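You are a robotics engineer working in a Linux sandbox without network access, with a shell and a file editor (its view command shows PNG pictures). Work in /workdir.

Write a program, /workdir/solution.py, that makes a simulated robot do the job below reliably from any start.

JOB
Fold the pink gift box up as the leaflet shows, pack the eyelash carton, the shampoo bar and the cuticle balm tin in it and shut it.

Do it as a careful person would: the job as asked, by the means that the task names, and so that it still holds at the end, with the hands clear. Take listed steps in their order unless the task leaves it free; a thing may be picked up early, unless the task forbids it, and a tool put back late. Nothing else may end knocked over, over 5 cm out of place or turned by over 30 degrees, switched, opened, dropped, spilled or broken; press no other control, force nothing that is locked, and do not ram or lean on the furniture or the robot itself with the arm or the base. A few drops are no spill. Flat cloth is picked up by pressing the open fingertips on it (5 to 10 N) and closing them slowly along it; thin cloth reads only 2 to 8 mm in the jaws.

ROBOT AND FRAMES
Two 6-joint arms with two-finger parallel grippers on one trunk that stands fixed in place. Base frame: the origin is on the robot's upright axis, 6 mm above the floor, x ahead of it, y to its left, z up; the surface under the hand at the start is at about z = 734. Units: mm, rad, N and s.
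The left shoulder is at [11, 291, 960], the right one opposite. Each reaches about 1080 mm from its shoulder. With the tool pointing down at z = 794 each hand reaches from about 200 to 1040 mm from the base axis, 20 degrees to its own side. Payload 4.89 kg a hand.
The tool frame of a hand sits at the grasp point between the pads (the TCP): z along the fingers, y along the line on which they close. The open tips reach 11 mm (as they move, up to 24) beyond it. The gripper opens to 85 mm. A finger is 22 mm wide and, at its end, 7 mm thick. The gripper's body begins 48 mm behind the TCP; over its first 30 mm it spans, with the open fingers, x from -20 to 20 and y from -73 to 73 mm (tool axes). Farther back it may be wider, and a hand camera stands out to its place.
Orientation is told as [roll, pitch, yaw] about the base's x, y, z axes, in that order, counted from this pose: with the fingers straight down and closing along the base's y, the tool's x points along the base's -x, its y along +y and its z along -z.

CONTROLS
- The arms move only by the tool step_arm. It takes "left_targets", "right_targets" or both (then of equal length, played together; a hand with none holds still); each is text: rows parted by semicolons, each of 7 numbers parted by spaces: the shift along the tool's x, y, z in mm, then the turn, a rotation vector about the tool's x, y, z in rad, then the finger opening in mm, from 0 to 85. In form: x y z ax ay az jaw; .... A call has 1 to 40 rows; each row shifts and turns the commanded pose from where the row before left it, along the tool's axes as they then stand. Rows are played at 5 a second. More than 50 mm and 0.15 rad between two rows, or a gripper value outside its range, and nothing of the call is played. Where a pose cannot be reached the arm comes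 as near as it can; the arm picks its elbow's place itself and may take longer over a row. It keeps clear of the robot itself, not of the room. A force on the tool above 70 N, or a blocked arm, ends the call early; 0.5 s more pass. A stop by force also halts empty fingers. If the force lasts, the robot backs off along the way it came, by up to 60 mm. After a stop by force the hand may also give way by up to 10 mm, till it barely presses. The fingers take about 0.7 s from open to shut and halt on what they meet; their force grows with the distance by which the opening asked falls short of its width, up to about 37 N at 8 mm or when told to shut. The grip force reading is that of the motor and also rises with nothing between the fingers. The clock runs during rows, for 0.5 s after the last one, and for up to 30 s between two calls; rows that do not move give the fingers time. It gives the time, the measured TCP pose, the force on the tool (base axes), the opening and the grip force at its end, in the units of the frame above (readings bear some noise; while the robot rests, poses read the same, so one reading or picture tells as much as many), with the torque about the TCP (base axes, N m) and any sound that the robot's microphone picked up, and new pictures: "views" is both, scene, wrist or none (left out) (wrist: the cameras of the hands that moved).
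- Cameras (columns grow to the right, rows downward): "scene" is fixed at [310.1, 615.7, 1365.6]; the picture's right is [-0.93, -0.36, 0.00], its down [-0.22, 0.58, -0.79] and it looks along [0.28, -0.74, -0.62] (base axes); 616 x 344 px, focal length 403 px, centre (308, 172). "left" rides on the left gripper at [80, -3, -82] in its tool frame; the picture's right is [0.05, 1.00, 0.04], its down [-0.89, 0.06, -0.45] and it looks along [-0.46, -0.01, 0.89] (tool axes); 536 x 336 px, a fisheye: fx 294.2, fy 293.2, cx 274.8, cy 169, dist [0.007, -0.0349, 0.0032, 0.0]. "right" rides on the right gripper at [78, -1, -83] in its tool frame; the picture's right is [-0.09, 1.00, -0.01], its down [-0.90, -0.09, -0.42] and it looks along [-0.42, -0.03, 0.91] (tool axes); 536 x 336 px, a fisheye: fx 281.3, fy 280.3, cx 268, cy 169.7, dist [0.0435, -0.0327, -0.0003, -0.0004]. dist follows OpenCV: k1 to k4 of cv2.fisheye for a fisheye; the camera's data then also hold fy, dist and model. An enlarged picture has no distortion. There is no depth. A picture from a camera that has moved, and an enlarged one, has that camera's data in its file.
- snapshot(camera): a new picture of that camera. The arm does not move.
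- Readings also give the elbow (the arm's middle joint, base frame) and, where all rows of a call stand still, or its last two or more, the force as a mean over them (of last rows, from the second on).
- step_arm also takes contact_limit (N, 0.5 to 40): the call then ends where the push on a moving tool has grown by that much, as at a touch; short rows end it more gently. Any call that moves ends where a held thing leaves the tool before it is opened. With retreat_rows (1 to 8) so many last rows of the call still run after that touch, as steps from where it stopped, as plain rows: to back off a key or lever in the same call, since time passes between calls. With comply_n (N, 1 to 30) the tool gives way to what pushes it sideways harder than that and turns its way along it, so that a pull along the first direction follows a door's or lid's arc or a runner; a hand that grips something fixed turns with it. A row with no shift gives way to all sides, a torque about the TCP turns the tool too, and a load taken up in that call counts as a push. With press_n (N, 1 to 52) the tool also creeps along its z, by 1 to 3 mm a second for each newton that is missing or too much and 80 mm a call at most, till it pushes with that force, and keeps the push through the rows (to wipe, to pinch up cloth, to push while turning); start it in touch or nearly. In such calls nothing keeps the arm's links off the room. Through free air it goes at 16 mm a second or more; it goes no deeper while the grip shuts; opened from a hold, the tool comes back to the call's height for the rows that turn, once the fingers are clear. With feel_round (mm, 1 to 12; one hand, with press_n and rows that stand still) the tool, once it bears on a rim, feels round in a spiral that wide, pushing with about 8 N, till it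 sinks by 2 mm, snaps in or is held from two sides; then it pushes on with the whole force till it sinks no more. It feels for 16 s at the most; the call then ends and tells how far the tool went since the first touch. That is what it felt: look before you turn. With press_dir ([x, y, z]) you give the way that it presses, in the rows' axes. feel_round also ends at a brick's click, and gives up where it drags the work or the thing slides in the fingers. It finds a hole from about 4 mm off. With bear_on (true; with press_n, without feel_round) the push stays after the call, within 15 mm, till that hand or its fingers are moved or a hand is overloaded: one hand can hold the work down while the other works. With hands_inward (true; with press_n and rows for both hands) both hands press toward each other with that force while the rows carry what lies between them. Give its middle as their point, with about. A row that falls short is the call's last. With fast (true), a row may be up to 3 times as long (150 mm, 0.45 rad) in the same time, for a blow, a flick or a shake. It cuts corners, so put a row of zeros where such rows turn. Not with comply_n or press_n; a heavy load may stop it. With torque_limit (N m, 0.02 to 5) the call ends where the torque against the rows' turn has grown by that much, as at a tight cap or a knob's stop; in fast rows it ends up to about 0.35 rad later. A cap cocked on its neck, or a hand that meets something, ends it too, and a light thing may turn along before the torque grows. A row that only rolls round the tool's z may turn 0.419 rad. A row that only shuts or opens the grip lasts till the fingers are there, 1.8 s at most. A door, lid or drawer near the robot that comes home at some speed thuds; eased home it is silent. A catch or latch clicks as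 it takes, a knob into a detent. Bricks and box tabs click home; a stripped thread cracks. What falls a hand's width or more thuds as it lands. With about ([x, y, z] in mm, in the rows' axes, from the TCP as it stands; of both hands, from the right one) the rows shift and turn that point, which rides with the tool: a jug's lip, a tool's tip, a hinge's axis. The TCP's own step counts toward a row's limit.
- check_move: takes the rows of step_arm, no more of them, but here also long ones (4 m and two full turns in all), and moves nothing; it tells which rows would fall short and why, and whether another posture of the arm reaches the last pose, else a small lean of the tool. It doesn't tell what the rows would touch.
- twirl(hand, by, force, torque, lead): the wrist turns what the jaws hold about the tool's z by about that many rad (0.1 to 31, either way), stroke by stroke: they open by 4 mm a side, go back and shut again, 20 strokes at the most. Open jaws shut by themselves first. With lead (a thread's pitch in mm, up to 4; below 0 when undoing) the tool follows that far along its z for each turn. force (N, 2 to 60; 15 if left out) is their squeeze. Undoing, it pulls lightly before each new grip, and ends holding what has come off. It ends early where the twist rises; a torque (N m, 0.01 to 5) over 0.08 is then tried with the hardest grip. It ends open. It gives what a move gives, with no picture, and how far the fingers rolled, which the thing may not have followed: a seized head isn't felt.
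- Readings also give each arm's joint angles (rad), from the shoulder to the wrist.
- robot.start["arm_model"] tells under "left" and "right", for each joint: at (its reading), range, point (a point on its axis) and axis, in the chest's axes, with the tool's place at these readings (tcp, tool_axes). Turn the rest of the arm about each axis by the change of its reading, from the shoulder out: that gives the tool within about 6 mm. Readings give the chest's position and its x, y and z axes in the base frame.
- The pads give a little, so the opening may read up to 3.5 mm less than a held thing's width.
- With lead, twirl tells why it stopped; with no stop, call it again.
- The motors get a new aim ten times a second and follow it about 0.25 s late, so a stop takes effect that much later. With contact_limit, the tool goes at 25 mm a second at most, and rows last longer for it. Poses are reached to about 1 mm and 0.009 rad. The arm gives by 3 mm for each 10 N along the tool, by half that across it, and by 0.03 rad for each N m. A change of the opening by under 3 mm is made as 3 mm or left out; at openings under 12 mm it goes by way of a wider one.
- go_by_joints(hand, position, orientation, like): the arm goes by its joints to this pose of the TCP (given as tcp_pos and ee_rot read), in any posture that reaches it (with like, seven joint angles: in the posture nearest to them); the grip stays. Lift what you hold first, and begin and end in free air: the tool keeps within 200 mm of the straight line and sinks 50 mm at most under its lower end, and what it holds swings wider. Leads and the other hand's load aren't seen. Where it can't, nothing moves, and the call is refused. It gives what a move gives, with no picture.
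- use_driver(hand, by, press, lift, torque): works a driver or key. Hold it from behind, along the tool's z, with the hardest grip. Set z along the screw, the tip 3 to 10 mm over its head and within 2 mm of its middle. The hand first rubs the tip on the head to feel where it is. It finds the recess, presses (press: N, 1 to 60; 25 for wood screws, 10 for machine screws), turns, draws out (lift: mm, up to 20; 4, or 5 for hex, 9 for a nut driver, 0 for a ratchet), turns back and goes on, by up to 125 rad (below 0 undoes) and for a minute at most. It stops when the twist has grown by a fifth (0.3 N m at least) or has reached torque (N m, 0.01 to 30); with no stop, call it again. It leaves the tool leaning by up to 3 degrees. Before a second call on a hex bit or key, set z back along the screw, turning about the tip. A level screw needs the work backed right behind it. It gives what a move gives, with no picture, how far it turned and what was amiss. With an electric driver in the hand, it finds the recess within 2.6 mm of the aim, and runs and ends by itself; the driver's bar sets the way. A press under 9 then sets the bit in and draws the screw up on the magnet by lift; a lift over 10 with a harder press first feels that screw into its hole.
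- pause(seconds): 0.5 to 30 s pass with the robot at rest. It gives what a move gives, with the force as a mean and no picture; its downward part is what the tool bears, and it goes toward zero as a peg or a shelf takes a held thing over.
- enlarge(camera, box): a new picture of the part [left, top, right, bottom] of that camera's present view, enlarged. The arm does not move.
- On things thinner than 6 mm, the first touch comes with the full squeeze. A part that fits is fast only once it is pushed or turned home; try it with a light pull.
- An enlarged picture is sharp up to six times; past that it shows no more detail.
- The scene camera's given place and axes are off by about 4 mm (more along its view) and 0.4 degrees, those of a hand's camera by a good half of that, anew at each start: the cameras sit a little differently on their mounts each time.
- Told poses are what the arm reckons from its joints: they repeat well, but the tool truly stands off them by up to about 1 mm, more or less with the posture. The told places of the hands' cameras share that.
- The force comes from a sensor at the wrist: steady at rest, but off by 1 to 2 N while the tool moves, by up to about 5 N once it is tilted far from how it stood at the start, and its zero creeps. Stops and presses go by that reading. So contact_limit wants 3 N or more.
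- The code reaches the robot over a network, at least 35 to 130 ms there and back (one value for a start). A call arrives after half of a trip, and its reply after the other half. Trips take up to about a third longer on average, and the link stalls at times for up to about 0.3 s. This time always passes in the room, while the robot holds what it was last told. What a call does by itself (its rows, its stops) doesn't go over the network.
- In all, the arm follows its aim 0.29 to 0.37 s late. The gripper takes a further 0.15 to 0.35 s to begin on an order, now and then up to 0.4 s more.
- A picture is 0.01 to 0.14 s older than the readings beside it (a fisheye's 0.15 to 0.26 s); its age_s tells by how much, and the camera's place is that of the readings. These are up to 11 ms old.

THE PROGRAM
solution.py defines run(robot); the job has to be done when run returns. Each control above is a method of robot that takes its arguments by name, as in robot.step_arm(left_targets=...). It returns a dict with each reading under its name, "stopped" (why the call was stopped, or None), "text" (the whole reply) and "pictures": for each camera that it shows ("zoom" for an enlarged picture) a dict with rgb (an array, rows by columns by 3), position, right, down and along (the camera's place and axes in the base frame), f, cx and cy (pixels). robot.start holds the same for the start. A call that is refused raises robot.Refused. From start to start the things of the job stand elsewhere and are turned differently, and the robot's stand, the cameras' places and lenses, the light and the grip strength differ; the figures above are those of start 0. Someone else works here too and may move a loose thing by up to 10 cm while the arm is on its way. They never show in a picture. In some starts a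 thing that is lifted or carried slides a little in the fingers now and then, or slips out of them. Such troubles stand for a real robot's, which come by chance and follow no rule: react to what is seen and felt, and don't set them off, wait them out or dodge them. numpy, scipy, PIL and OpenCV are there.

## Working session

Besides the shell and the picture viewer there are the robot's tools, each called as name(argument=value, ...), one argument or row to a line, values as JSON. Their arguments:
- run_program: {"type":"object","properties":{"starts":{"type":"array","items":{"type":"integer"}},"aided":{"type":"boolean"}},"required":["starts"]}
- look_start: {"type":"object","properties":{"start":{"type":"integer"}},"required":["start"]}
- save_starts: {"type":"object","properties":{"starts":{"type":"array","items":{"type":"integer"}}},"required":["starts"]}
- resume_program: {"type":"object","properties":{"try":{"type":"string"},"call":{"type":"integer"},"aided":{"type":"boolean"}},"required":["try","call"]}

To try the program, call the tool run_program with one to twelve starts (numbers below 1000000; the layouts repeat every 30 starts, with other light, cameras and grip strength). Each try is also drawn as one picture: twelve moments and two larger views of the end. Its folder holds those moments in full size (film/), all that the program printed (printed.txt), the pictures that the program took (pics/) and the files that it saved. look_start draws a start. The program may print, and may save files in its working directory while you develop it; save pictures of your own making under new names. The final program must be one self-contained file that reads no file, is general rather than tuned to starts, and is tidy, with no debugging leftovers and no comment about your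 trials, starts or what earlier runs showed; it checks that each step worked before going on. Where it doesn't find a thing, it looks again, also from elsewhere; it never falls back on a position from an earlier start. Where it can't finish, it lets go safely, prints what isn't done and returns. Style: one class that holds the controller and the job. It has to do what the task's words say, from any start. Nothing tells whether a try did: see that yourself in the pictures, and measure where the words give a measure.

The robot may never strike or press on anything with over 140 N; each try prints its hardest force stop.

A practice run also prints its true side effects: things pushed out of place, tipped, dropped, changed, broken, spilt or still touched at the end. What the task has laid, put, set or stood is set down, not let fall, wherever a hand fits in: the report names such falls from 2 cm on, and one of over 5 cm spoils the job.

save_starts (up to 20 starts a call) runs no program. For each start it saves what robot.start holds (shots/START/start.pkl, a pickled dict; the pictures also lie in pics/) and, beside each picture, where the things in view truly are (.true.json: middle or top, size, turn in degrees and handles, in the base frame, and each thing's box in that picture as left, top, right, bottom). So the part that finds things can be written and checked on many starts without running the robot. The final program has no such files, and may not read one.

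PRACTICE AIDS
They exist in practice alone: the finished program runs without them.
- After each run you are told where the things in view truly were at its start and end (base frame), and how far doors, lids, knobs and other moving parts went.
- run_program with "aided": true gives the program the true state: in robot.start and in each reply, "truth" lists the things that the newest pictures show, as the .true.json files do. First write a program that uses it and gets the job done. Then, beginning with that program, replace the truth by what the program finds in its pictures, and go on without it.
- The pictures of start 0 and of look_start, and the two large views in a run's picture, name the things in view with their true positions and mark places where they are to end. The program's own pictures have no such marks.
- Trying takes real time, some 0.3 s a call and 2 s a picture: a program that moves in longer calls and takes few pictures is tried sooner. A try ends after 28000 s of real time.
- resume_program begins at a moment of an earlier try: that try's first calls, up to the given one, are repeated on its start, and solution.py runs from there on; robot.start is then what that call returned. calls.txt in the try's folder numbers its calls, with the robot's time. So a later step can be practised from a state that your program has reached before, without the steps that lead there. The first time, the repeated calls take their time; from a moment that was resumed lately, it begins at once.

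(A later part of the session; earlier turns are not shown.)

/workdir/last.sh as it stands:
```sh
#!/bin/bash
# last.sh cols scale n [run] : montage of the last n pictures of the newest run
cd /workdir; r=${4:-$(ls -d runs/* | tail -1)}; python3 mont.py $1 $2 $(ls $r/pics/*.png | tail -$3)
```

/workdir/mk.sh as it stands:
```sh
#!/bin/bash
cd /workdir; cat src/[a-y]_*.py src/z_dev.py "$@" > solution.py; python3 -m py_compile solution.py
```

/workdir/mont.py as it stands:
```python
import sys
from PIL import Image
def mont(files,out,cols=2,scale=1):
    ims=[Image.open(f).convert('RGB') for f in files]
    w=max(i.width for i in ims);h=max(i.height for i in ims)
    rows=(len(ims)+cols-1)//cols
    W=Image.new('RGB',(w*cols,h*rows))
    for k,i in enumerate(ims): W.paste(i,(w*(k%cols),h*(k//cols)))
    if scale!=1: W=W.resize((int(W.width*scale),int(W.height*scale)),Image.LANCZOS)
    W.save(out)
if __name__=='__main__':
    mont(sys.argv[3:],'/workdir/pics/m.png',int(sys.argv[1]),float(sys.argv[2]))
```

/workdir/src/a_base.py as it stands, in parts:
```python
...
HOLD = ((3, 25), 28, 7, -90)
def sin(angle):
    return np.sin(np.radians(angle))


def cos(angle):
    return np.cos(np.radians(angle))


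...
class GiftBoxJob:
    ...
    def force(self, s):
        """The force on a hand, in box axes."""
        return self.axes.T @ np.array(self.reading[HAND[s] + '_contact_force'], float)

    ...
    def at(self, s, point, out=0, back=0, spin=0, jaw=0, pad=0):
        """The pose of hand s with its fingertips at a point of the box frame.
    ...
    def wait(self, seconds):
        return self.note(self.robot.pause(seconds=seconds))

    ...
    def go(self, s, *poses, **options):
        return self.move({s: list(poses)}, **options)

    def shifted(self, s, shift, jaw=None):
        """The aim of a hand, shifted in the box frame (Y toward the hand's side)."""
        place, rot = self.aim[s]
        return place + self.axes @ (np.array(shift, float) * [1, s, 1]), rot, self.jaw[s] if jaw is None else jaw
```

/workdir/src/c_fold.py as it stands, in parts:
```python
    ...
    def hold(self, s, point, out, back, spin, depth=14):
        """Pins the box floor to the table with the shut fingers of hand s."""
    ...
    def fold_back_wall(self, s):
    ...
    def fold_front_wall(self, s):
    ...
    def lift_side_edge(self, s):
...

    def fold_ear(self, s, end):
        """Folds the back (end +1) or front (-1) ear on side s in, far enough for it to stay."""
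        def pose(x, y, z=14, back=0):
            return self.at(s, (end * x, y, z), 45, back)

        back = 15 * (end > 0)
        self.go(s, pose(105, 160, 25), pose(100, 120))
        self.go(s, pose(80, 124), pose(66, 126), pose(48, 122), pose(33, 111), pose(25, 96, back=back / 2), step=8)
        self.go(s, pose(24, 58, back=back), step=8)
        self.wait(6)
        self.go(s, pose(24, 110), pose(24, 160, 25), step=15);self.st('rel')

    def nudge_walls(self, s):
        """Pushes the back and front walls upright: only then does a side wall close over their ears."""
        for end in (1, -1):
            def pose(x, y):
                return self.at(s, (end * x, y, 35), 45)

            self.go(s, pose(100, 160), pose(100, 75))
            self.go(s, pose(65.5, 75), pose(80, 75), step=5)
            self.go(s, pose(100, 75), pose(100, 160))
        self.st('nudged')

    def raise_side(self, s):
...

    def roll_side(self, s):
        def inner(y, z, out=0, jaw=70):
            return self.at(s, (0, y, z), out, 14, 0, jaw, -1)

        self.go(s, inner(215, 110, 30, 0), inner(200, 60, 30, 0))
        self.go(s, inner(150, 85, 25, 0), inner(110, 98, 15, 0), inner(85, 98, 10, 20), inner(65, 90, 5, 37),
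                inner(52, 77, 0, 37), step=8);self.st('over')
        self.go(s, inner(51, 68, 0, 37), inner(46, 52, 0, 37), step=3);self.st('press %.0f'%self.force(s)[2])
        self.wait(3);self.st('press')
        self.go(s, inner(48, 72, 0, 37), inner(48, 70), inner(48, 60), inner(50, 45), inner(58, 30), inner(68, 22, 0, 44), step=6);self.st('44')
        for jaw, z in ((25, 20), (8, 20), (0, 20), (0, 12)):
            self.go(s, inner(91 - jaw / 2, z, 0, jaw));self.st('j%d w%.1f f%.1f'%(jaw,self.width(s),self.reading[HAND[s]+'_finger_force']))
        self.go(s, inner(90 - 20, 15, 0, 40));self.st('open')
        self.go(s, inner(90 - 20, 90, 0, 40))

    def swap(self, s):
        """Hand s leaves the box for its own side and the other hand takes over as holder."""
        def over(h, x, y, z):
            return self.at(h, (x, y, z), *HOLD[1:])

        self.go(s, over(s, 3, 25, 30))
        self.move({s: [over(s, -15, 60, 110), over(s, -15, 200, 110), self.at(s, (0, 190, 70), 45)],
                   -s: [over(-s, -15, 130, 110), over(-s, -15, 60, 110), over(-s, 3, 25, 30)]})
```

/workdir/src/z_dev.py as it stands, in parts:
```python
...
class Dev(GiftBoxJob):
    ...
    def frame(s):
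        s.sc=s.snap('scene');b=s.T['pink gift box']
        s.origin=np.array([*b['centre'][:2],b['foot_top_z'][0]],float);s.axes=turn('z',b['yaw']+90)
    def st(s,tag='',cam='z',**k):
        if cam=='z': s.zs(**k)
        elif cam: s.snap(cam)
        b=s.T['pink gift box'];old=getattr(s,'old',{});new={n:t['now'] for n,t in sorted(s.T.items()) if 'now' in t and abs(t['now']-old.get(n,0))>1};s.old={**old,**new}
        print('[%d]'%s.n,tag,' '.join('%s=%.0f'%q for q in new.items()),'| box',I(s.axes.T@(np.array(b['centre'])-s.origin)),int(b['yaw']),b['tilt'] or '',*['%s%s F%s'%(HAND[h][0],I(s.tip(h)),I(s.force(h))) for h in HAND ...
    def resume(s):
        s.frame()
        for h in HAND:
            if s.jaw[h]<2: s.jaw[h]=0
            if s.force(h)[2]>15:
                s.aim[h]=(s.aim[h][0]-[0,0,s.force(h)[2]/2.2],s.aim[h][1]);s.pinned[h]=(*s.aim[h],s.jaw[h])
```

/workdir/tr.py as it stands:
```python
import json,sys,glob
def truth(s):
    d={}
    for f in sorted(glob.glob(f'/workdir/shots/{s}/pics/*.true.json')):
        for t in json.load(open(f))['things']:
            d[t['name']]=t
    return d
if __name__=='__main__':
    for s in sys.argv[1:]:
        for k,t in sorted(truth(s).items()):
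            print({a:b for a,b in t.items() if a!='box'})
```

resume_program(
  try="029_start10",
  call=90,
  aided=true,
)

```text
start 10: the program ran to its end; ended at 272 s after 43 calls; force stops 0; side effects: gift box is still touched; gift box front is still touched; gift box lid is still touched; picture: runs/031_start10/film.png
truly, at the start (base frame, mm): pink gift box middle [668.0, 1.0, 742.0], turned -84.0 degrees; eyelash carton middle [547.0, -307.0, 754.0], turned -86.0 degrees; pink gift box inside top [672.0, 2.0, 743.0], turned -84.0 degrees; shampoo bar middle [642.0, -318.0, 756.0], turned -88.0 degrees; cuticle balm tin middle [708.0, -327.0, 756.0], turned 59.0 degrees; gift goods board middle [640.0, -314.0, 744.0], turned 95.0 degrees; pink gift box left wall top middle [653.0, 156.0, 742.0], turned to 0.0 degrees (shut 90.0, open 0.0); pink gift box left inner wall middle [650.0, 189.0, 742.0], turned to 0.0 degrees (shut 90.0, open 0.0); pink gift box left outer wall middle [656.0, 124.0, 742.0], turned to -0.0 degrees (shut 90.0, open 0.0); pink gift box left front ear middle [575.0, 106.0, 742.0], turned to -0.0 degrees (shut 90.0, open 0.0); pink gift box left back ear middle [739.0, 122.0, 742.0], turned to 0.0 degrees (shut 90.0, open 0.0); pink gift box left lid wing middle [823.0, 120.0, 742.0], turned to 0.0 degrees (shut 90.0, open 0.0); pink gift box front wall middle [585.0, -7.0, 742.0], turned to 0.0 degrees (shut 90.0, open 0.0); pink gift box right inner wall middle [686.0, -186.0, 742.0], turned to 0.0 degrees (shut 90.0, open 0.0); pink gift box back wall middle [751.0, 9.0, 742.0], turned to -0.0 degrees (shut 90.0, open 0.0); pink gift box right wall top middle [683.0, -154.0, 742.0], turned to 0.0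 degrees (shut 90.0, open 0.0)
truly, at the end (base frame, mm): pink gift box middle [676.0, 2.0, 742.0], turned -83.0 degrees; eyelash carton middle [547.0, -307.0, 754.0], turned -86.0 degrees; pink gift box inside top [680.0, 3.0, 743.0], turned -83.0 degrees; cuticle balm tin middle [708.0, -327.0, 756.0], turned 59.0 degrees; pink gift box left wall top middle [666.0, 92.0, 802.0], turned to 79.4 degrees (shut 90.0, open 0.0); pink gift box left lid wing middle [716.0, 111.0, 854.0], turned to 1.4 degrees (shut 90.0, open 0.0); pink gift box right front ear middle [654.0, -91.0, 772.0], turned to 90.4 degrees (shut 90.0, open 0.0); pink gift box right back ear middle [718.0, -86.0, 771.0], turned to 84.7 degrees (shut 90.0, open 0.0); pink gift box back wall middle [731.0, 9.0, 772.0], turned to 87.0 degrees (shut 90.0, open 0.0); pink gift box front wall middle [620.0, -4.0, 771.0], turned to 85.1 degrees (shut 90.0, open 0.0); pink gift box left inner wall middle [666.0, 88.0, 773.0], turned to 99.8 degrees (shut 90.0, open 0.0); pink gift box left outer wall middle [665.0, 95.0, 772.0], turned to 89.6 degrees (shut 90.0, open 0.0); pink gift box left front ear middle [633.0, 88.0, 772.0], turned to 89.4 degrees (shut 90.0, open 0.0); pink gift box left back ear middle [697.0, 96.0, 771.0], turned to 89.5 degrees (shut 90.0, open 0.0); pink gift box right outer wall middle [690.0, -120.0, 742.0], turned to 0.1 degrees (shut 90.0, open 0.0); pink gift box lid middle [729.0, 8.0, 853.0], turned to 7.6 degrees (shut 90.0, open 0.0)
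truly, parts that move: pink gift box left wall top turns from 90 (shut) to 0 (open) degrees: 0 at the start, -0.4 to 93.3 on the way, 79.4 at the end; pink gift box left inner wall turns from 90 (shut) to 0 (open) degrees: 0 at the start, 0 to 110.4 on the way, 99.8 at the end; pink gift box left outer wall turns from 90 (shut) to 0 (open) degrees: -0 at the start, -0 to 90.4 on the way, 89.6 at the end; pink gift box left front ear turns from 90 (shut) to 0 (open) degrees: -0 at the start, -0 to 90 on the way, 89.4 at the end; pink gift box left back ear turns from 90 (shut) to 0 (open) degrees: 0 at the start, 0 to 90 on the way, 89.5 at the end; pink gift box left lid wing turns from 90 (shut) to 0 (open) degrees: 0 at the start, 0 to 1.4 on the way, 1.4 at the end; pink gift box front wall turns from 90 (shut) to 0 (open) degrees: 0 at the start, 0 to 85.1 on the way, 85.1 at the end; pink gift box right inner wall turns from 90 (shut) to 0 (open) degrees: 0 at the start, 0 to 12.8 on the way, 12.8 at the end
[6] swapped bw=85 fw=85 l=8 lbe=85 lfe=88 llw=1 rbe=85 rfe=90 riw=13 rlw=10 | box (0,0,2) -83  l(-1,188,71) F(4,-1,0) r(3,27,29) F(0,0,1)
   past 7.0 miss 0.9[14] 60 liw=32 lwt=12 | box (0,-2,2) -83  l(0,171,43) F(-1,10,7)
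[16] rel liw=11 lwt=-0 | box (0,-2,2) -83 
[19] 105 liw=26 low=90 lwt=12 | box (1,-2,2) -83  l(0,43,111) F(2,1,0)
[21] rel liw=13 lwt=1 | box (1,-2,2) -83 
[25] over lbe=90 lfe=90 liw=34 lwt=44 | box (0,0,2) -83  l(0,87,78) F(0,-1,3)
[27] 45 liw=32 lwt=85 | box (0,0,2) -83  l(0,85,45) F(1,-1,2)
[29] 44 liw=62 low=89 lwt=93 | box (0,0,2) -83  l(0,90,22) F(0,-2,1)
[31] j25 w26.0 f3.8 liw=69 | box (0,2,2) -83  l(0,87,21) F(1,-8,2)
[33] j14 w17.6 f13.6 liw=91 lwt=78 | box (0,2,2) -83  l(0,89,22) F(1,-4,3)
[35] j8 w9.7 f16.7 liw=110 low=90 lwt=70 | box (0,2,2) -83  l(0,92,22) F(0,5,6)
[37] j0 w9.7 f16.4  | box (0,2,2) -83  l(0,92,22) F(-2,5,7)
[39] j0 w9.7 f17.5 liw=101 lwt=80 | box (0,2,2) -83  l(0,92,21) F(-4,8,20)
[41] open bw=87 | box (0,2,2) -83  l(0,91,14) F(1,-1,0)
[43] up  | box (0,2,2) -83  l(1,90,90) F(0,0,-1)
```

```bash
cd /workdir && tail -22 runs/031_start10/calls.txt | cut -c1-200; ./last.sh 3 0.8 9
```

```text
112 245.8 s snapshot
113 248.0 s step_arm
114 253.1 s step_arm
115 253.2 s enlarge
116 255.1 s step_arm
117 255.2 s enlarge
118 257.3 s step_arm
119 257.4 s enlarge
120 258.9 s step_arm
121 259.0 s enlarge
122 260.9 s step_arm
123 261.0 s enlarge
124 262.3 s step_arm
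125 262.4 s enlarge
126 268.1 s step_arm
127 268.2 s enlarge
128 269.1 s step_arm
129 269.2 s enlarge
130 270.8 s step_arm
131 270.8 s enlarge
132 271.9 s step_arm
133 272.0 s enlarge
```

View /workdir/pics/m.png

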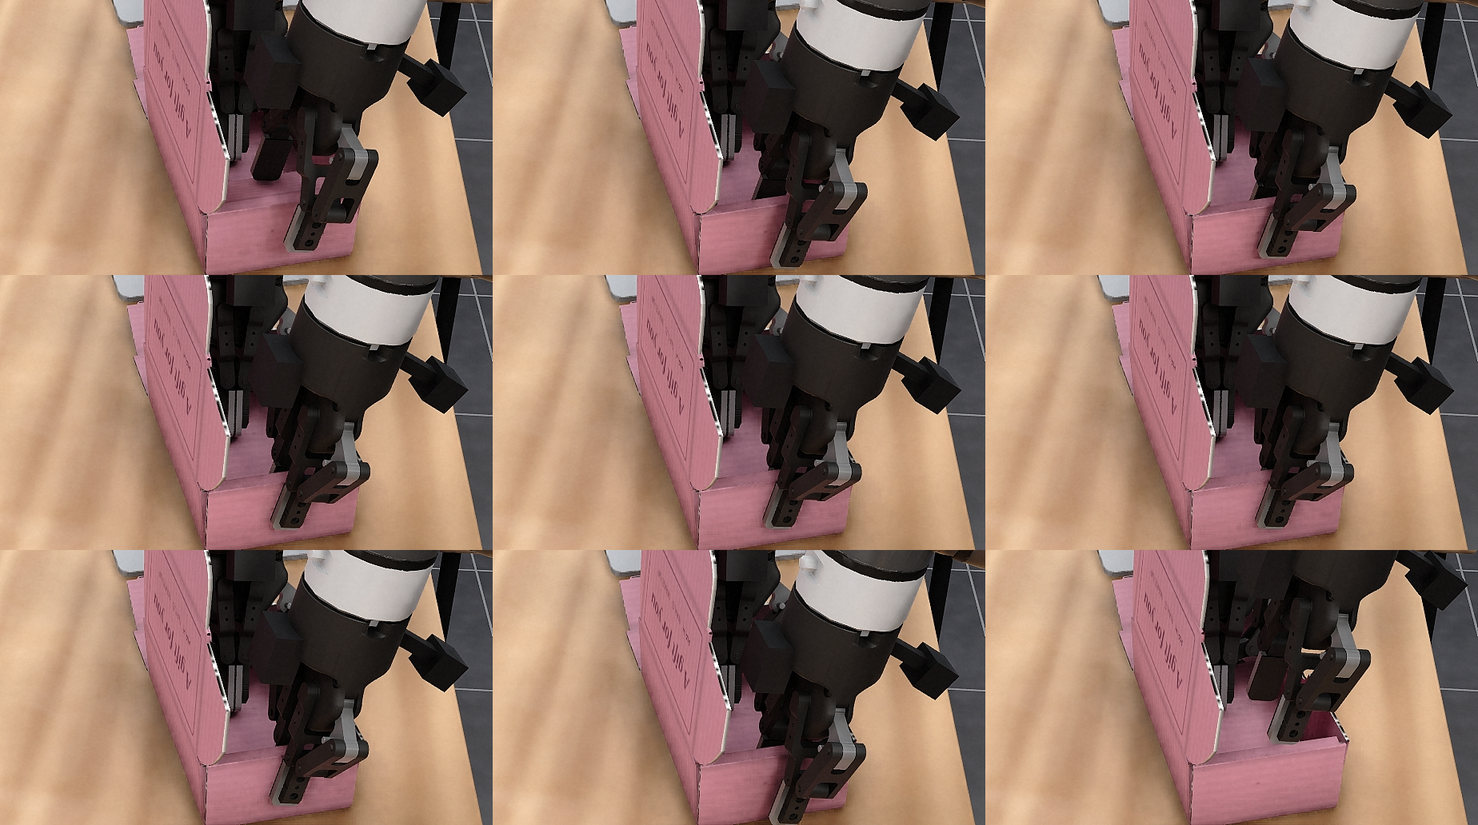

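```bash
cd /workdir
cat > t.py <<'E'
def run(robot):
    d=Dev(robot);d.resume();s=1;self=d
    d.go(s,d.at(s,(0,87,80),0,14,0,0))
    for z in (64,60,56,52,48):
        d.go(s,d.at(s,(0,87,z),0,14,0,0),step=4);t=d.reading['text'];d.st('z%d F%.0f'%(z,d.force(s)[2]))
    print(t)
    d.wait(4)
    d.go(s,d.at(s,(0,87,90),0,14,0,0));d.st('up')
E
./mk.sh t.py
```

```text
(no output)
```

resume_program(
  try="031_start10",
  call=133,
  aided=true,
)

```text
start 10: the program ran to its end; ended at 285 s after 15 calls; force stops 0; side effects: gift box is still touched; gift box front is still touched; gift box lid is still touched; picture: runs/032_start10/film.png
truly, at the start (base frame, mm): pink gift box middle [668.0, 1.0, 742.0], turned -84.0 degrees; eyelash carton middle [547.0, -307.0, 754.0], turned -86.0 degrees; pink gift box inside top [672.0, 2.0, 743.0], turned -84.0 degrees; shampoo bar middle [642.0, -318.0, 756.0], turned -88.0 degrees; cuticle balm tin middle [708.0, -327.0, 756.0], turned 59.0 degrees; gift goods board middle [640.0, -314.0, 744.0], turned 95.0 degrees; pink gift box left wall top middle [653.0, 156.0, 742.0], turned to 0.0 degrees (shut 90.0, open 0.0); pink gift box left inner wall middle [650.0, 189.0, 742.0], turned to 0.0 degrees (shut 90.0, open 0.0); pink gift box left outer wall middle [656.0, 124.0, 742.0], turned to -0.0 degrees (shut 90.0, open 0.0); pink gift box left front ear middle [575.0, 106.0, 742.0], turned to -0.0 degrees (shut 90.0, open 0.0); pink gift box left back ear middle [739.0, 122.0, 742.0], turned to 0.0 degrees (shut 90.0, open 0.0); pink gift box left lid wing middle [823.0, 120.0, 742.0], turned to 0.0 degrees (shut 90.0, open 0.0); pink gift box front wall middle [585.0, -7.0, 742.0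], turned to 0.0 degrees (shut 90.0, open 0.0); pink gift box right inner wall middle [686.0, -186.0, 742.0], turned to 0.0 degrees (shut 90.0, open 0.0); pink gift box back wall middle [751.0, 9.0, 742.0], turned to -0.0 degrees (shut 90.0, open 0.0); pink gift box right wall top middle [683.0, -154.0, 742.0], turned to 0.0 degrees (shut 90.0, open 0.0)
truly, at the end (base frame, mm): pink gift box middle [676.0, 2.0, 742.0], turned -83.0 degrees; eyelash carton middle [547.0, -307.0, 754.0], turned -86.0 degrees; pink gift box inside top [680.0, 3.0, 743.0], turned -83.0 degrees; cuticle balm tin middle [708.0, -327.0, 756.0], turned 59.0 degrees; pink gift box left wall top middle [666.0, 92.0, 801.0], turned to 92.8 degrees (shut 90.0, open 0.0); pink gift box left lid wing middle [716.0, 111.0, 854.0], turned to 1.3 degrees (shut 90.0, open 0.0); pink gift box right front ear middle [654.0, -91.0, 772.0], turned to 90.4 degrees (shut 90.0, open 0.0); pink gift box right back ear middle [718.0, -86.0, 771.0], turned to 84.7 degrees (shut 90.0, open 0.0); pink gift box back wall middle [731.0, 9.0, 772.0], turned to 87.0 degrees (shut 90.0, open 0.0); pink gift box front wall middle [620.0, -4.0, 771.0], turned to 85.2 degrees (shut 90.0, open 0.0); pink gift box left inner wall middle [666.0, 88.0, 772.0], turned to 86.5 degrees (shut 90.0, open 0.0); pink gift box left outer wall middle [665.0, 95.0, 772.0], turned to 89.5 degrees (shut 90.0, open 0.0); pink gift box left front ear middle [633.0, 88.0, 772.0], turned to 89.4 degrees (shut 90.0, open 0.0); pink gift box left back ear middle [697.0, 96.0, 771.0], turned to 89.4 degrees (shut 90.0, open 0.0); pink gift box right outer wall middle [690.0, -120.0, 742.0], turned to 0.1 degrees (shut 90.0, open 0.0);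 pink gift box lid middle [729.0, 8.0, 853.0], turned to 7.5 degrees (shut 90.0, open 0.0)
truly, parts that move: pink gift box left wall top turns from 90 (shut) to 0 (open) degrees: 0 at the start, -0.4 to 94 on the way, 92.8 at the end; pink gift box left inner wall turns from 90 (shut) to 0 (open) degrees: 0 at the start, 0 to 110.4 on the way, 86.5 at the end; pink gift box left outer wall turns from 90 (shut) to 0 (open) degrees: -0 at the start, -0 to 90.4 on the way, 89.5 at the end; pink gift box left front ear turns from 90 (shut) to 0 (open) degrees: -0 at the start, -0 to 90 on the way, 89.4 at the end; pink gift box left back ear turns from 90 (shut) to 0 (open) degrees: 0 at the start, 0 to 90 on the way, 89.4 at the end; pink gift box left lid wing turns from 90 (shut) to 0 (open) degrees: 0 at the start, 0 to 1.4 on the way, 1.3 at the end; pink gift box front wall turns from 90 (shut) to 0 (open) degrees: 0 at the start, 0 to 85.2 on the way, 85.2 at the end; pink gift box right inner wall turns from 90 (shut) to 0 (open) degrees: 0 at the start, 0 to 12.8 on the way, 12.8 at the end
[4] z64 F4 bw=87 fw=85 lbe=90 lfe=89 liw=100 llw=1 low=90 lwt=79 rbe=85 rfe=90 | box (0,0,2) -83  l(0,87,66) F(0,0,4)
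[6] z60 F12  | box (0,0,2) -83  l(0,86,66) F(0,0,12)
[8] z56 F18 l=8 liw=92 lwt=89 | box (0,0,2) -83  l(0,86,64) F(-1,-1,18)
[10] z52 F25 lwt=94 | box (0,0,2) -83 
[12] z48 F32  | box (0,0,2) -83 
clock: 279.2
left_tcp_pos: [659.6, 86.4, 826.8]
left_ee_rot: [-0.005, -0.249, 0.124]
left_contact_force: [-4.4, 0.9, 32.0]
left_wrist_torque: [0.09, 0.42, -0.02]
left_gripper_width: 0.0
left_finger_force: 20.6
left_joint angles: [0.349, 0.609, 0.0, 1.721, 2.555, 1.679, 0.459]
left_elbow: [286.0, 330.1, 1308.1]
right_tcp_pos: [680.7, -33.5, 768.4]
right_ee_rot: [-0.134, -0.492, 1.698]
right_contact_force: [-0.5, 0.1, 26.9]
right_wrist_torque: [-0.14, 0.14, 0.06]
right_gripper_width: 0.0
right_finger_force: 21.0
right_joint angles: [0.216, 0.784, 0.0, 1.667, 2.644, 1.098, -1.401]
right_elbow: [350.9, -348.9, 1260.8]
left joints allow a turn about the tool's z of: [3.491, -2.443]
chest position: [-1.2, -0.0, 960.0]
chest axes: [[1.0, 0.0, 0.0014], [0.0, 1.0, 0.0], [-0.0014, 0.0, 1.0]]
[15] up lwt=93 | box (0,0,2) -83  l(-1,87,90) F(1,0,-1)
```

```bash
cd /workdir
python3 - <<'E'
import re
s=open('src/c_fold.py').read()
a=s.index("    def fold_ear");b=s.index("    def nudge_walls")
s=s[:a]+'''    def fold_ear(self, s, end):
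        """Folds the back (end +1) or front (-1) ear on side s in, far enough for it to stay."""
        def pose(x, y, z=14, back=0, out=45):
            return self.at(s, (end * x, y, z), out, back)

        back, out = (15, 51) if end > 0 else (0, 45)
        self.go(s, pose(105, 160, 25), pose(100, 122))
        self.go(s, pose(80, 125, 18, 0, out), pose(66, 127, 18, 0, out), pose(48, 124, 18, 0, out),
                pose(33, 113, 16, back / 4, out), pose(25, 96, back=back / 2), pose(24, 58, back=back), step=8)
        self.wait(6)
        self.go(s, pose(24, 110), pose(24, 160, 25), step=15);self.st('rel')

'''+s[b:]
a=s.index("    def roll_side");b=s.index("    def swap")
s=s[:a]+'''    def roll_side(self, s):
        """Rolls the inner wall over the ears and squeezes it till its tabs drop into the slots."""
        def inner(y, z, out=0, jaw=70):
            return self.at(s, (0, y, z), out, 14, 0, jaw, -1)

        self.go(s, inner(215, 110, 30, 0), inner(200, 60, 30, 0))
        self.go(s, inner(150, 85, 25, 0), inner(110, 98, 15, 0), inner(85, 98, 10, 20), inner(65, 90, 5, 50),
                inner(52, 77), step=8)
        self.go(s, inner(48, 60), inner(50, 45), inner(58, 30), inner(68, 24, 0, 44), step=6);self.st('44')
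        for jaw in (25, 14, 6):
            self.go(s, inner(90 - jaw / 2, 24, 0, jaw))
        self.go(s, inner(90, 24, 0, 0), inner(90, 11, 0, 0), step=4);self.st('drag')
        self.go(s, inner(90, 20, 0, 0), inner(75, 22, 0, 30), inner(75, 22, 0, 30))
        self.go(s, inner(75, 85, 0, 30));self.st('rel')

    def seat_side(self, s):
        self.go(s, self.at(s, (0, 87, 85), 0, 14))
        self.go(s, self.at(s, (0, 87, 70), 0, 14), self.at(s, (0, 87, 52), 0, 14), step=4)
        self.go(s, self.at(s, (0, 87, 85), 0, 14));self.st('rel')

'''+s[b:]
open('src/c_fold.py','w').write(s)
E
cat > src/d_lid.py <<'E'

    # ---- the lid ----

    def steady(self, s):
        """Holds the box down by the top of the side wall on the hand's own side."""
        def pose(z):
            return self.at(s, (-15, 99, z), 20, 12, -90)

        self.go(s, pose(95), pose(70))
        self.go(s, pose(49), step=5)
        self.pinned[s] = pose(49)

    def fold_wing(self, s):
        """Sweeps a lid wing round with the front finger and squeezes it against the lid."""
        def front(x, y, jaw=60, z=94):
            return self.at(s, (x, y, z), 50, 0, -90, jaw, -1)

        sweep = [front(60, 122), front(35, 112), front(22, 95), front(21, 80, 45), front(26, 65, 34)]
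        self.go(s, front(0, 175, z=110), front(100, 175), front(100, 125))
        self.go(s, *sweep[:3], step=8);self.st('w90',p=(30,0,90),half=90)
        self.go(s, *sweep[3:], front(34, 57, 25), front(41, 55, 17), step=4)
        self.wait(6);self.st('w155',p=(30,0,90),half=90)
        self.go(s, front(34, 57, 25), *sweep[:1:-1], front(15, 120), step=6)
        self.go(s, front(0, 150, z=110));self.st('rel',p=(30,0,90),half=90)

    @staticmethod
    def lid_point(lean, bend, along, off=0):
        """A point (X, 0, Z) at a distance past the tuck's crease (before it: on the lid) and off the card."""
        angle = lean + bend * (along > 0)
        return np.array([58 - 104.6 * sin(lean) - along * sin(angle) + off * cos(angle), 0,
                         60.4 + 104.6 * cos(lean) + along * cos(angle) + off * sin(angle)])

    def crease_tuck(self, s):
        """Takes the tuck flap loosely between the pads, bends it forward and the lid back."""
        def fork(lean, bend, along=6, jaw=12):
            return self.at(s, self.lid_point(lean, bend, along), 0, lean + bend, -90, jaw)

        self.go(s, self.at(s, (0, 150, 240), 15, 0, -90, 70), fork(0, 0, 75, 70), fork(0, 0, 12, 70))
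        self.go(s, fork(0, 0, 12), fork(0, 0));self.st('fork',p=(30,0,110),half=100)
        self.go(s, *(fork(-55 * k, 105 * k) for k in np.linspace(0, 1, 16)), step=10)
        self.wait(5);self.st('bent',p=(30,0,110),half=100)
        self.go(s, *(fork(-55 * k, 105 * k) for k in np.linspace(1, 0.55, 8)), fork(-30, 58, 6, 50), step=10)
        self.go(s, fork(-30, 58, 85, 50));self.st('rel',p=(30,0,110),half=100)

    def shut_lid(self, s):
        """One fingertip on the tuck flap and one on the lid steer the flap in behind the front wall."""
        def span(lean, bend):
            front, rear = self.lid_point(lean, bend, 33, 1.4), self.lid_point(lean, bend, -42, 1.4)
            x, _, z = rear - front
            return front, np.degrees(np.arctan2(z, x)), np.hypot(x, z)

        def both(lean, bend):
            front, back, jaw = span(lean, bend)
            return self.at(s, front, 0, back, -90, jaw, -1)

        def push(lean, up=0):
            _, back, jaw = span(50, 60)
            off = 1.4 + 6.5 * max(0, cos(lean + 60 - back))
            return self.at(s, self.lid_point(lean, 60, 33, off) + [0, 0, up], 0, back, -90, jaw, -1)

        self.go(s, push(0, 70), push(-45, 70), push(-45))
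        self.go(s, *map(push, range(-40, 21, 5)), step=12);self.st('20',p=(30,0,90),half=90)
        self.go(s, *map(push, range(22, 51, 2)));self.st('50',p=(30,0,90),half=90)
        self.go(s, *(both(50 + k / 2, 60 + 6 * k) for k in range(9)), step=2);self.st('54')
        self.go(s, *(both(lean, 108) for lean in range(56, 69, 2)), both(73, 100), step=3);self.st('73')
        rear = [self.at(s, self.lid_point(lean, 0, -42, 1.4), 0, 10, -90, 75, 1) for lean in range(73, 92, 3)]
        self.go(s, *rear, step=3);self.st('91')
        self.go(s, self.shifted(s, (0, 0, 40)), self.at(s, (-35, 0, 90)));self.st('rel')
        self.go(s, self.at(s, (-35, 0, 57)), step=3)
        self.wait(6);self.st('press')
        self.go(s, self.at(s, (-35, 0, 120)), step=10);self.st('rel')
E
cat > t_full.py <<'E'
def run(robot):
    d=Dev(robot);d.frame();s=1
    d.fold_back_wall(s);d.frame()
    d.fold_front_wall(s);d.frame()
    d.go(s,d.at(s,(-110,170,40),45))
    d.fold_ear(s,1);d.fold_ear(s,-1)
    d.go(-s,d.shifted(-s,(0,0,25)),d.at(-s,(0,10,30),30,7));d.go(s,d.at(s,(-15,170,100),40))
    s=-s;d.swap(s);d.frame()
    d.hold(-s,*HOLD)
    d.fold_ear(s,1);d.fold_ear(s,-1);d.frame()
    if min(d.T[n]['now'] for n in('lfe','lbe','rfe','rbe'))<70: return
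    d.nudge_walls(s)
    d.lift_side_edge(s);d.raise_side(s);d.frame();d.roll_side(s)
    if d.T['riw']['now']+d.T['rwt']['now']<170:return
    d.seat_side(s)
    s=-s;d.swap(s);d.frame()
    d.lift_side_edge(s);d.raise_side(s);d.frame();d.roll_side(s)
    if d.T['liw']['now']+d.T['lwt']['now']<170:return
    d.seat_side(s);d.frame();d.steady(s)
    d.go(-s,d.at(-s,(3,25,30),*HOLD[1:]),d.at(-s,(-15,60,110),*HOLD[1:]));d.st('steady')
    d.fold_wing(-s);d.frame()
    d.steady(-s);d.go(s,d.shifted(s,(0,10,50)))
    d.fold_wing(s);d.frame()
    d.crease_tuck(s)
E
./mk.sh t_full.py
```

```text
(no output)
```

run_program(
  starts=[10],
  aided=true,
)

```text
start 10: the program ran to its end; ended at 233 s after 104 calls; force stops 0; side effects: gift box is still touched; gift box front is still touched; picture: runs/033_start10/film.png
truly, at the start (base frame, mm): pink gift box middle [668.0, 1.0, 742.0], turned -84.0 degrees; eyelash carton middle [547.0, -307.0, 754.0], turned -86.0 degrees; pink gift box inside top [672.0, 2.0, 743.0], turned -84.0 degrees; shampoo bar middle [642.0, -318.0, 756.0], turned -88.0 degrees; cuticle balm tin middle [708.0, -327.0, 756.0], turned 59.0 degrees; gift goods board middle [640.0, -314.0, 744.0], turned 95.0 degrees; pink gift box left wall top middle [653.0, 156.0, 742.0], turned to 0.0 degrees (shut 90.0, open 0.0); pink gift box left inner wall middle [650.0, 189.0, 742.0], turned to 0.0 degrees (shut 90.0, open 0.0); pink gift box left outer wall middle [656.0, 124.0, 742.0], turned to -0.0 degrees (shut 90.0, open 0.0); pink gift box left front ear middle [575.0, 106.0, 742.0], turned to -0.0 degrees (shut 90.0, open 0.0); pink gift box left back ear middle [739.0, 122.0, 742.0], turned to 0.0 degrees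 (shut 90.0, open 0.0); pink gift box left lid wing middle [823.0, 120.0, 742.0], turned to 0.0 degrees (shut 90.0, open 0.0); pink gift box front wall middle [585.0, -7.0, 742.0], turned to 0.0 degrees (shut 90.0, open 0.0); pink gift box right inner wall middle [686.0, -186.0, 742.0], turned to 0.0 degrees (shut 90.0, open 0.0); pink gift box back wall middle [751.0, 9.0, 742.0], turned to -0.0 degrees (shut 90.0, open 0.0); pink gift box right wall top middle [683.0, -154.0, 742.0], turned to 0.0 degrees (shut 90.0, open 0.0)
truly, at the end (base frame, mm): pink gift box middle [674.0, -1.0, 742.0], turned -85.0 degrees; eyelash carton middle [547.0, -307.0, 754.0], turned -86.0 degrees; pink gift box inside top [678.0, -1.0, 743.0], turned -85.0 degrees; shampoo bar middle [642.0, -318.0, 756.0], turned -88.0 degrees; cuticle balm tin middle [708.0, -327.0, 756.0], turned 59.0 degrees; pink gift box right inner wall middle [684.0, -105.0, 807.0], turned to 73.9 degrees (shut 90.0, open 0.0); pink gift box left front ear middle [632.0, 86.0, 773.0], turned to 88.4 degrees (shut 90.0, open 0.0); pink gift box left back ear middle [698.0, 93.0, 772.0], turned to 85.6 degrees (shut 90.0, open 0.0); pink gift box right lid wing middle [738.0, -99.0, 854.0], turned to 1.4 degrees (shut 90.0, open 0.0); pink gift box front wall middle [617.0, -7.0, 771.0], turned to 83.5 degrees (shut 90.0, open 0.0); pink gift box back wall middle [730.0, 4.0, 771.0], turned to 85.2 degrees (shut 90.0, open 0.0); pink gift box right wall top middle [686.0, -131.0, 792.0], turned to 30.1 degrees (shut 90.0, open 0.0); pink gift box right front ear middle [649.0, -95.0, 773.0], turned to 88.1 degrees (shut 90.0, open 0.0); pink gift box right back ear middle [715.0, -89.0, 772.0], turned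 to 87.6 degrees (shut 90.0, open 0.0); pink gift box right outer wall middle [684.0, -113.0, 765.0], turned to 51.8 degrees (shut 90.0, open 0.0); pink gift box left outer wall middle [662.0, 121.0, 742.0], turned to 0.1 degrees (shut 90.0, open 0.0)
truly, parts that move: pink gift box left wall top turns from 90 (shut) to 0 (open) degrees: 0 at the start, 0 to 0 on the way, -0 at the end; pink gift box left inner wall turns from 90 (shut) to 0 (open) degrees: 0 at the start, 0 to 0 on the way, -0 at the end; pink gift box left outer wall turns from 90 (shut) to 0 (open) degrees: -0 at the start, -0 to 0.1 on the way, 0.1 at the end; pink gift box left front ear turns from 90 (shut) to 0 (open) degrees: -0 at the start, -27.9 to 151 on the way, 88.4 at the end; pink gift box left back ear turns from 90 (shut) to 0 (open) degrees: 0 at the start, -25.4 to 146.4 on the way, 85.6 at the end; pink gift box left lid wing turns from 90 (shut) to 0 (open) degrees: 0 at the start, 0 to 8.5 on the way, 1.4 at the end; pink gift box front wall turns from 90 (shut) to 0 (open) degrees: 0 at the start, 0 to 147 on the way, 83.5 at the end; pink gift box right inner wall turns from 90 (shut) to 0 (open) degrees: 0 at the start, 0 to 131.8 on the way, 73.9 at the end
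   past 7.0 miss 0.3[9] 50 l=48 llw=4 | box (-2,0,2) -83  l(152,92,56) F(10,5,5)
[11] rel l=16 llw=1 | box (-2,0,2) -83 
[13] 125 bw=97 l=44 llw=8 | box (-2,0,2) -83  l(-59,95,125) F(0,0,2)
[15] rel bw=42 l=21 llw=1 | box (-2,0,2) -83 
[19] 145 bw=146 l=-1 lbe=-25 rbe=-25 | box (0,-1,2) -85  l(18,36,35) F(9,0,9)
[23] rel bw=85 l=11 lbe=-11 rbe=-11 | box (0,-1,2) -85 
   past 10.0 miss -0.4[32] 48 bw=78 fw=47 | box (5,0,2) -85  l(-63,26,45) F(-10,3,4)
[36] 145 fw=147 lfe=-28 rfe=-28 | box (5,0,2) -85  l(-23,55,28) F(-3,0,12)
[38] rel fw=86 lfe=-12 rfe=-12 | box (5,0,2) -85 
[45] rel lbe=86 | box (0,0,2) -85 
[50] rel fw=81 lfe=88 | box (0,0,2) -85 
[62] rel bw=80 rbe=88 | box (0,-1,2) -85 
[67] rel rfe=90 | box (1,-1,2) -85 
[75] nudged bw=85 fw=85 l=8 rlw=1 | box (1,1,2) -84  r(-100,159,35) F(0,0,0)
   past 7.0 miss -0.8[84] 60 riw=37 rwt=10 | box (1,1,2) -84  r(0,171,44) F(-2,-10,8)
[86] rel riw=13 rwt=-0 | box (1,1,2) -84 
[89] 105 riw=29 row=90 rwt=10 | box (1,1,2) -84  r(0,43,112) F(1,-1,2)
[91] rel riw=15 rwt=1 | box (1,1,2) -85 
[96] 44 rbe=90 riw=130 rwt=22 | box (0,0,2) -85  r(0,90,24) F(0,2,1)
[101] drag riw=120 rwt=59 | box (1,-1,2) -85 
[104] rel fw=84 rbe=88 rfe=88 riw=74 row=52 rwt=30 | box (1,-1,2) -85
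```

```bash
cd /workdir && python3 - <<'E'
s=open('src/c_fold.py').read()
a=s.index("        self.go(s, inner(150, 85, 25, 0)");b=s.index("    def seat_side")
s=s[:a]+'''        self.go(s, inner(160, 62, 28, 0), inner(130, 75, 22, 0), inner(110, 80, 15, 0), inner(90, 80, 10, 20),
                inner(78, 78, 5, 50), inner(70, 72), step=8);self.st('over')
        self.go(s, inner(64, 63), inner(60, 52), inner(59, 41), step=5);self.st('41')
        self.go(s, inner(62, 29), inner(68, 20, 0, 44), step=5);self.st('44')
        for jaw, z in ((25, 18), (14, 17), (6, 16)):
            self.go(s, inner(90 - jaw / 2, z, 0, jaw));self.st('j%d'%jaw)
        self.go(s, inner(90, 16, 0, 0), inner(90, 4, 0, 0), step=4);self.st('drag')
        self.go(s, inner(90, 12, 0, 0), inner(75, 14, 0, 30), inner(75, 14, 0, 30))
        self.go(s, inner(75, 85, 0, 30));self.st('rel')

'''+s[b:]
s=s.replace("def inner(y, z, out=0, jaw=70):","def inner(y, z, out=0, jaw=56):")
open('src/c_fold.py','w').write(s)
t=open('t_full.py').read()
open('t.py','w').write("def run(robot):\n    d=Dev(robot);d.resume();s=-1\n    d.roll_side(s)\n"+t[t.index("    if d.T['riw']"):])
E
./mk.sh t.py; sed -n 89,94p runs/033_start10/calls.txt
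```

```text
89 209.8 s enlarge
90 212.4 s step_arm
91 212.4 s enlarge
92 212.5 s snapshot
93 214.1 s step_arm
94 219.2 s step_arm
```

resume_program(
  try="033_start10",
  call=91,
  aided=true,
)

```text
start 10: the program ran to its end; ended at 386 s after 102 calls; force stops 0; side effects: gift box right side is still touched; gift box right roll is still touched; picture: runs/034_start10/film.png
truly, at the start (base frame, mm): pink gift box middle [668.0, 1.0, 742.0], turned -84.0 degrees; eyelash carton middle [547.0, -307.0, 754.0], turned -86.0 degrees; pink gift box inside top [672.0, 2.0, 743.0], turned -84.0 degrees; shampoo bar middle [642.0, -318.0, 756.0], turned -88.0 degrees; cuticle balm tin middle [708.0, -327.0, 756.0], turned 59.0 degrees; gift goods board middle [640.0, -314.0, 744.0], turned 95.0 degrees; pink gift box left wall top middle [653.0, 156.0, 742.0], turned to 0.0 degrees (shut 90.0, open 0.0); pink gift box left inner wall middle [650.0, 189.0, 742.0], turned to 0.0 degrees (shut 90.0, open 0.0); pink gift box left outer wall middle [656.0, 124.0, 742.0], turned to -0.0 degrees (shut 90.0, open 0.0); pink gift box left front ear middle [575.0, 106.0, 742.0], turned to -0.0 degrees (shut 90.0, open 0.0); pink gift box left back ear middle [739.0, 122.0, 742.0], turned to 0.0 degrees (shut 90.0, open 0.0); pink gift box left lid wing middle [823.0, 120.0, 742.0], turned to 0.0 degrees (shut 90.0, open 0.0); pink gift box front wall middle [585.0, -7.0, 742.0], turned to 0.0 degrees (shut 90.0, open 0.0); pink gift box right inner wall middle [686.0, -186.0, 742.0], turned to 0.0 degrees (shut 90.0, open 0.0); pink gift box back wall middle [751.0, 9.0, 742.0], turned to -0.0 degrees (shut 90.0, open 0.0); pink gift box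 right wall top middle [683.0, -154.0, 742.0], turned to 0.0 degrees (shut 90.0, open 0.0)
truly, at the end (base frame, mm): pink gift box middle [683.0, 0.0, 742.0], turned -85.0 degrees; eyelash carton middle [547.0, -307.0, 754.0], turned -86.0 degrees; pink gift box inside top [687.0, 1.0, 743.0], turned -85.0 degrees; shampoo bar middle [642.0, -318.0, 756.0], turned -88.0 degrees; cuticle balm tin middle [708.0, -327.0, 756.0], turned 59.0 degrees; pink gift box right wall top middle [691.0, -89.0, 801.0], turned to 90.3 degrees (shut 90.0, open 0.0); pink gift box right outer wall middle [692.0, -93.0, 772.0], turned to 89.5 degrees (shut 90.0, open 0.0); pink gift box right front ear middle [661.0, -92.0, 770.0], turned to 89.5 degrees (shut 90.0, open 0.0); pink gift box right inner wall middle [691.0, -86.0, 772.0], turned to 89.0 degrees (shut 90.0, open 0.0); pink gift box right back ear middle [722.0, -87.0, 770.0], turned to 89.5 degrees (shut 90.0, open 0.0); pink gift box tuck flap middle [775.0, 9.0, 917.0], turned to 53.5 degrees (shut 90.0, open 0.0); pink gift box right lid wing middle [751.0, -74.0, 858.0], turned to 94.9 degrees (shut 90.0, open 0.0); pink gift box front wall middle [629.0, -5.0, 771.0], turned to 89.5 degrees (shut 90.0, open 0.0); pink gift box back wall middle [737.0, 5.0, 772.0], turned to 89.2 degrees (shut 90.0, open 0.0); pink gift box lid middle [762.0, 8.0, 847.0], turned to -26.8 degrees (shut 90.0, open 0.0); pink gift box left lid wing middle [736.0, 86.0, 858.0], turned to 94.1 degrees (shut 90.0, open 0.0)
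truly, parts that move: pink gift box left wall top turns from 90 (shut) to 0 (open) degrees: 0 at the start, -0.3 to 97.4 on the way, 94.2 at the end; pink gift box left inner wall turns from 90 (shut) to 0 (open) degrees: 0 at the start, 0 to 106.4 on the way, 85.1 at the end; pink gift box left outer wall turns from 90 (shut) to 0 (open) degrees: -0 at the start, -0 to 90.4 on the way, 89.5 at the end; pink gift box left front ear turns from 90 (shut) to 0 (open) degrees: -0 at the start, -27.9 to 151 on the way, 89.5 at the end; pink gift box left back ear turns from 90 (shut) to 0 (open) degrees: 0 at the start, -25.4 to 146.4 on the way, 89.5 at the end; pink gift box left lid wing turns from 90 (shut) to 0 (open) degrees: 0 at the start, 0 to 161.7 on the way, 94.1 at the end; pink gift box front wall turns from 90 (shut) to 0 (open) degrees: 0 at the start, 0 to 147 on the way, 89.5 at the end; pink gift box right inner wall turns from 90 (shut) to 0 (open) degrees: 0 at the start, 0 to 110 on the way, 89 at the end
[4] over bw=85 fw=84 l=8 lbe=86 lfe=88 llw=1 rbe=97 rfe=96 riw=37 rlw=1 row=91 rwt=36 | box (0,0,2) -85  r(0,98,74) F(-1,0,4)
[6] 41 rbe=90 rfe=91 riw=39 rwt=90 | box (0,0,2) -85  r(0,86,42) F(0,1,3)
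[8] 44 rfe=89 riw=64 row=89 rwt=92 | box (0,0,2) -85  r(0,90,19) F(0,1,2)
[10] j25 riw=74 rwt=90 | box (1,-1,2) -85  r(-1,88,18) F(0,8,2)
[12] j14 riw=93 rwt=77 | box (1,-2,2) -85  r(0,89,19) F(-1,5,6)
[14] j6 riw=110 row=90 rwt=70 | box (1,-2,2) -85  r(0,92,19) F(-2,-5,9)
[16] drag riw=100 rwt=80 | box (1,-2,2) -85 
[19] rel bw=87 | box (1,-2,2) -85 
[23] rel riw=89 rwt=90 | box (1,-2,2) -85 
   past 7.0 miss 2.3   past 8.5 miss -1.9[35] 60 fw=86 l=6 liw=36 lwt=9 | box (2,-1,2) -85  l(1,171,43) F(0,12,9)
[37] rel liw=14 lwt=-0 | box (2,-1,2) -85 
[40] 105 liw=28 lwt=10 | box (2,-1,2) -85  l(-1,42,112) F(3,1,0)
[42] rel liw=15 lwt=1 | box (2,-1,2) -85 
[46] over liw=36 low=90 lwt=34 | box (0,0,2) -85  l(0,97,75) F(1,0,5)
[48] 41 lbe=90 lfe=90 liw=32 lwt=97 | box (0,0,2) -85  l(-1,86,43) F(1,-1,3)
[50] 44 liw=60 | box (0,0,2) -85  l(-1,90,20) F(1,-2,2)
[52] j25 liw=66 low=89 lwt=96 | box (-1,1,2) -85  l(0,86,20) F(1,-9,3)
[54] j14 liw=88 lwt=80 | box (-1,1,2) -85  l(-1,87,21) F(-1,-7,7)
[56] j6 liw=106 low=90 lwt=74 | box (-1,1,2) -85  l(-1,91,20) F(-3,3,9)
[58] drag liw=100 lwt=81 | box (-1,1,2) -85  l(1,91,13) F(-1,4,18)
[61] rel liw=99 | box (-1,1,2) -85 
[65] rel liw=85 lwt=95 | box (-1,1,2) -85 
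[70] steady l=8 | box (1,0,2) -85  r(-15,59,110) F(0,0,0)
[73] w90 bw=89 fw=89 rlw=62 | box (1,0,5) -85 2 r(52,96,93) F(2,-4,-1)
[76] w155 l=6 rlw=161 | box (2,0,2) -84  r(50,55,94) F(0,-2,0)
[79] rel rlw=95 | box (3,0,2) -84 
[86] w90 l=8 llw=58 | box (0,0,6) -84 3 l(52,96,94) F(5,3,0)
[89] w155 l=6 llw=160 | box (2,0,4) -85 1 l(49,55,94) F(4,0,-1)
[92] rel llw=94 | box (2,0,2) -85 
[96] fork l=1 | box (0,0,2) -85  l(58,0,172) F(-1,0,1)
[99] bent bw=87 l=-49 tf=94 | box (0,0,2) -85  l(139,0,127) F(3,-3,4)
[102] rel bw=89 l=-27 tf=54 | box (0,0,2) -85
```

```bash
cd /workdir
./last.sh 4 0.65 12; tail -1 runs/034_start10/calls.txt; python3 tr.py 10 | grep -v "pink gift box [lrfbt]"
```

```text
193 385.8 s enlarge
{'name': 'cuticle balm tin', 'centre': [708.0, -327.0, 756.0], 'size': [49.0, 49.0, 18.0], 'yaw': 59.0, 'tilt': 0, 'foot_top_z': [747.0, 765.0]}
{'name': 'eyelash carton', 'centre': [547.0, -307.0, 754.0], 'size': [100.0, 48.0, 15.0], 'yaw': -86.0, 'tilt': 0, 'foot_top_z': [747.0, 762.0]}
{'name': 'gift goods board', 'centre': [640.0, -314.0, 744.0], 'size': [142.0, 238.0, 6.0], 'yaw': 95.0, 'tilt': 0, 'foot_top_z': [740.0, 747.0]}
{'name': 'pink gift box', 'centre': [668.0, 1.0, 742.0], 'size': [186.0, 108.0, 3.0], 'yaw': -84.0, 'tilt': 0, 'foot_top_z': [740.0, 743.0]}
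{'name': 'pink gift box inside', 'top': [672.0, 2.0, 743.0], 'size': [142.0, 81.0], 'yaw': -84.0}
{'name': 'shampoo bar', 'centre': [642.0, -318.0, 756.0], 'size': [72.0, 49.0, 18.0], 'yaw': -88.0, 'tilt': 0, 'foot_top_z': [747.0, 765.0]}
```

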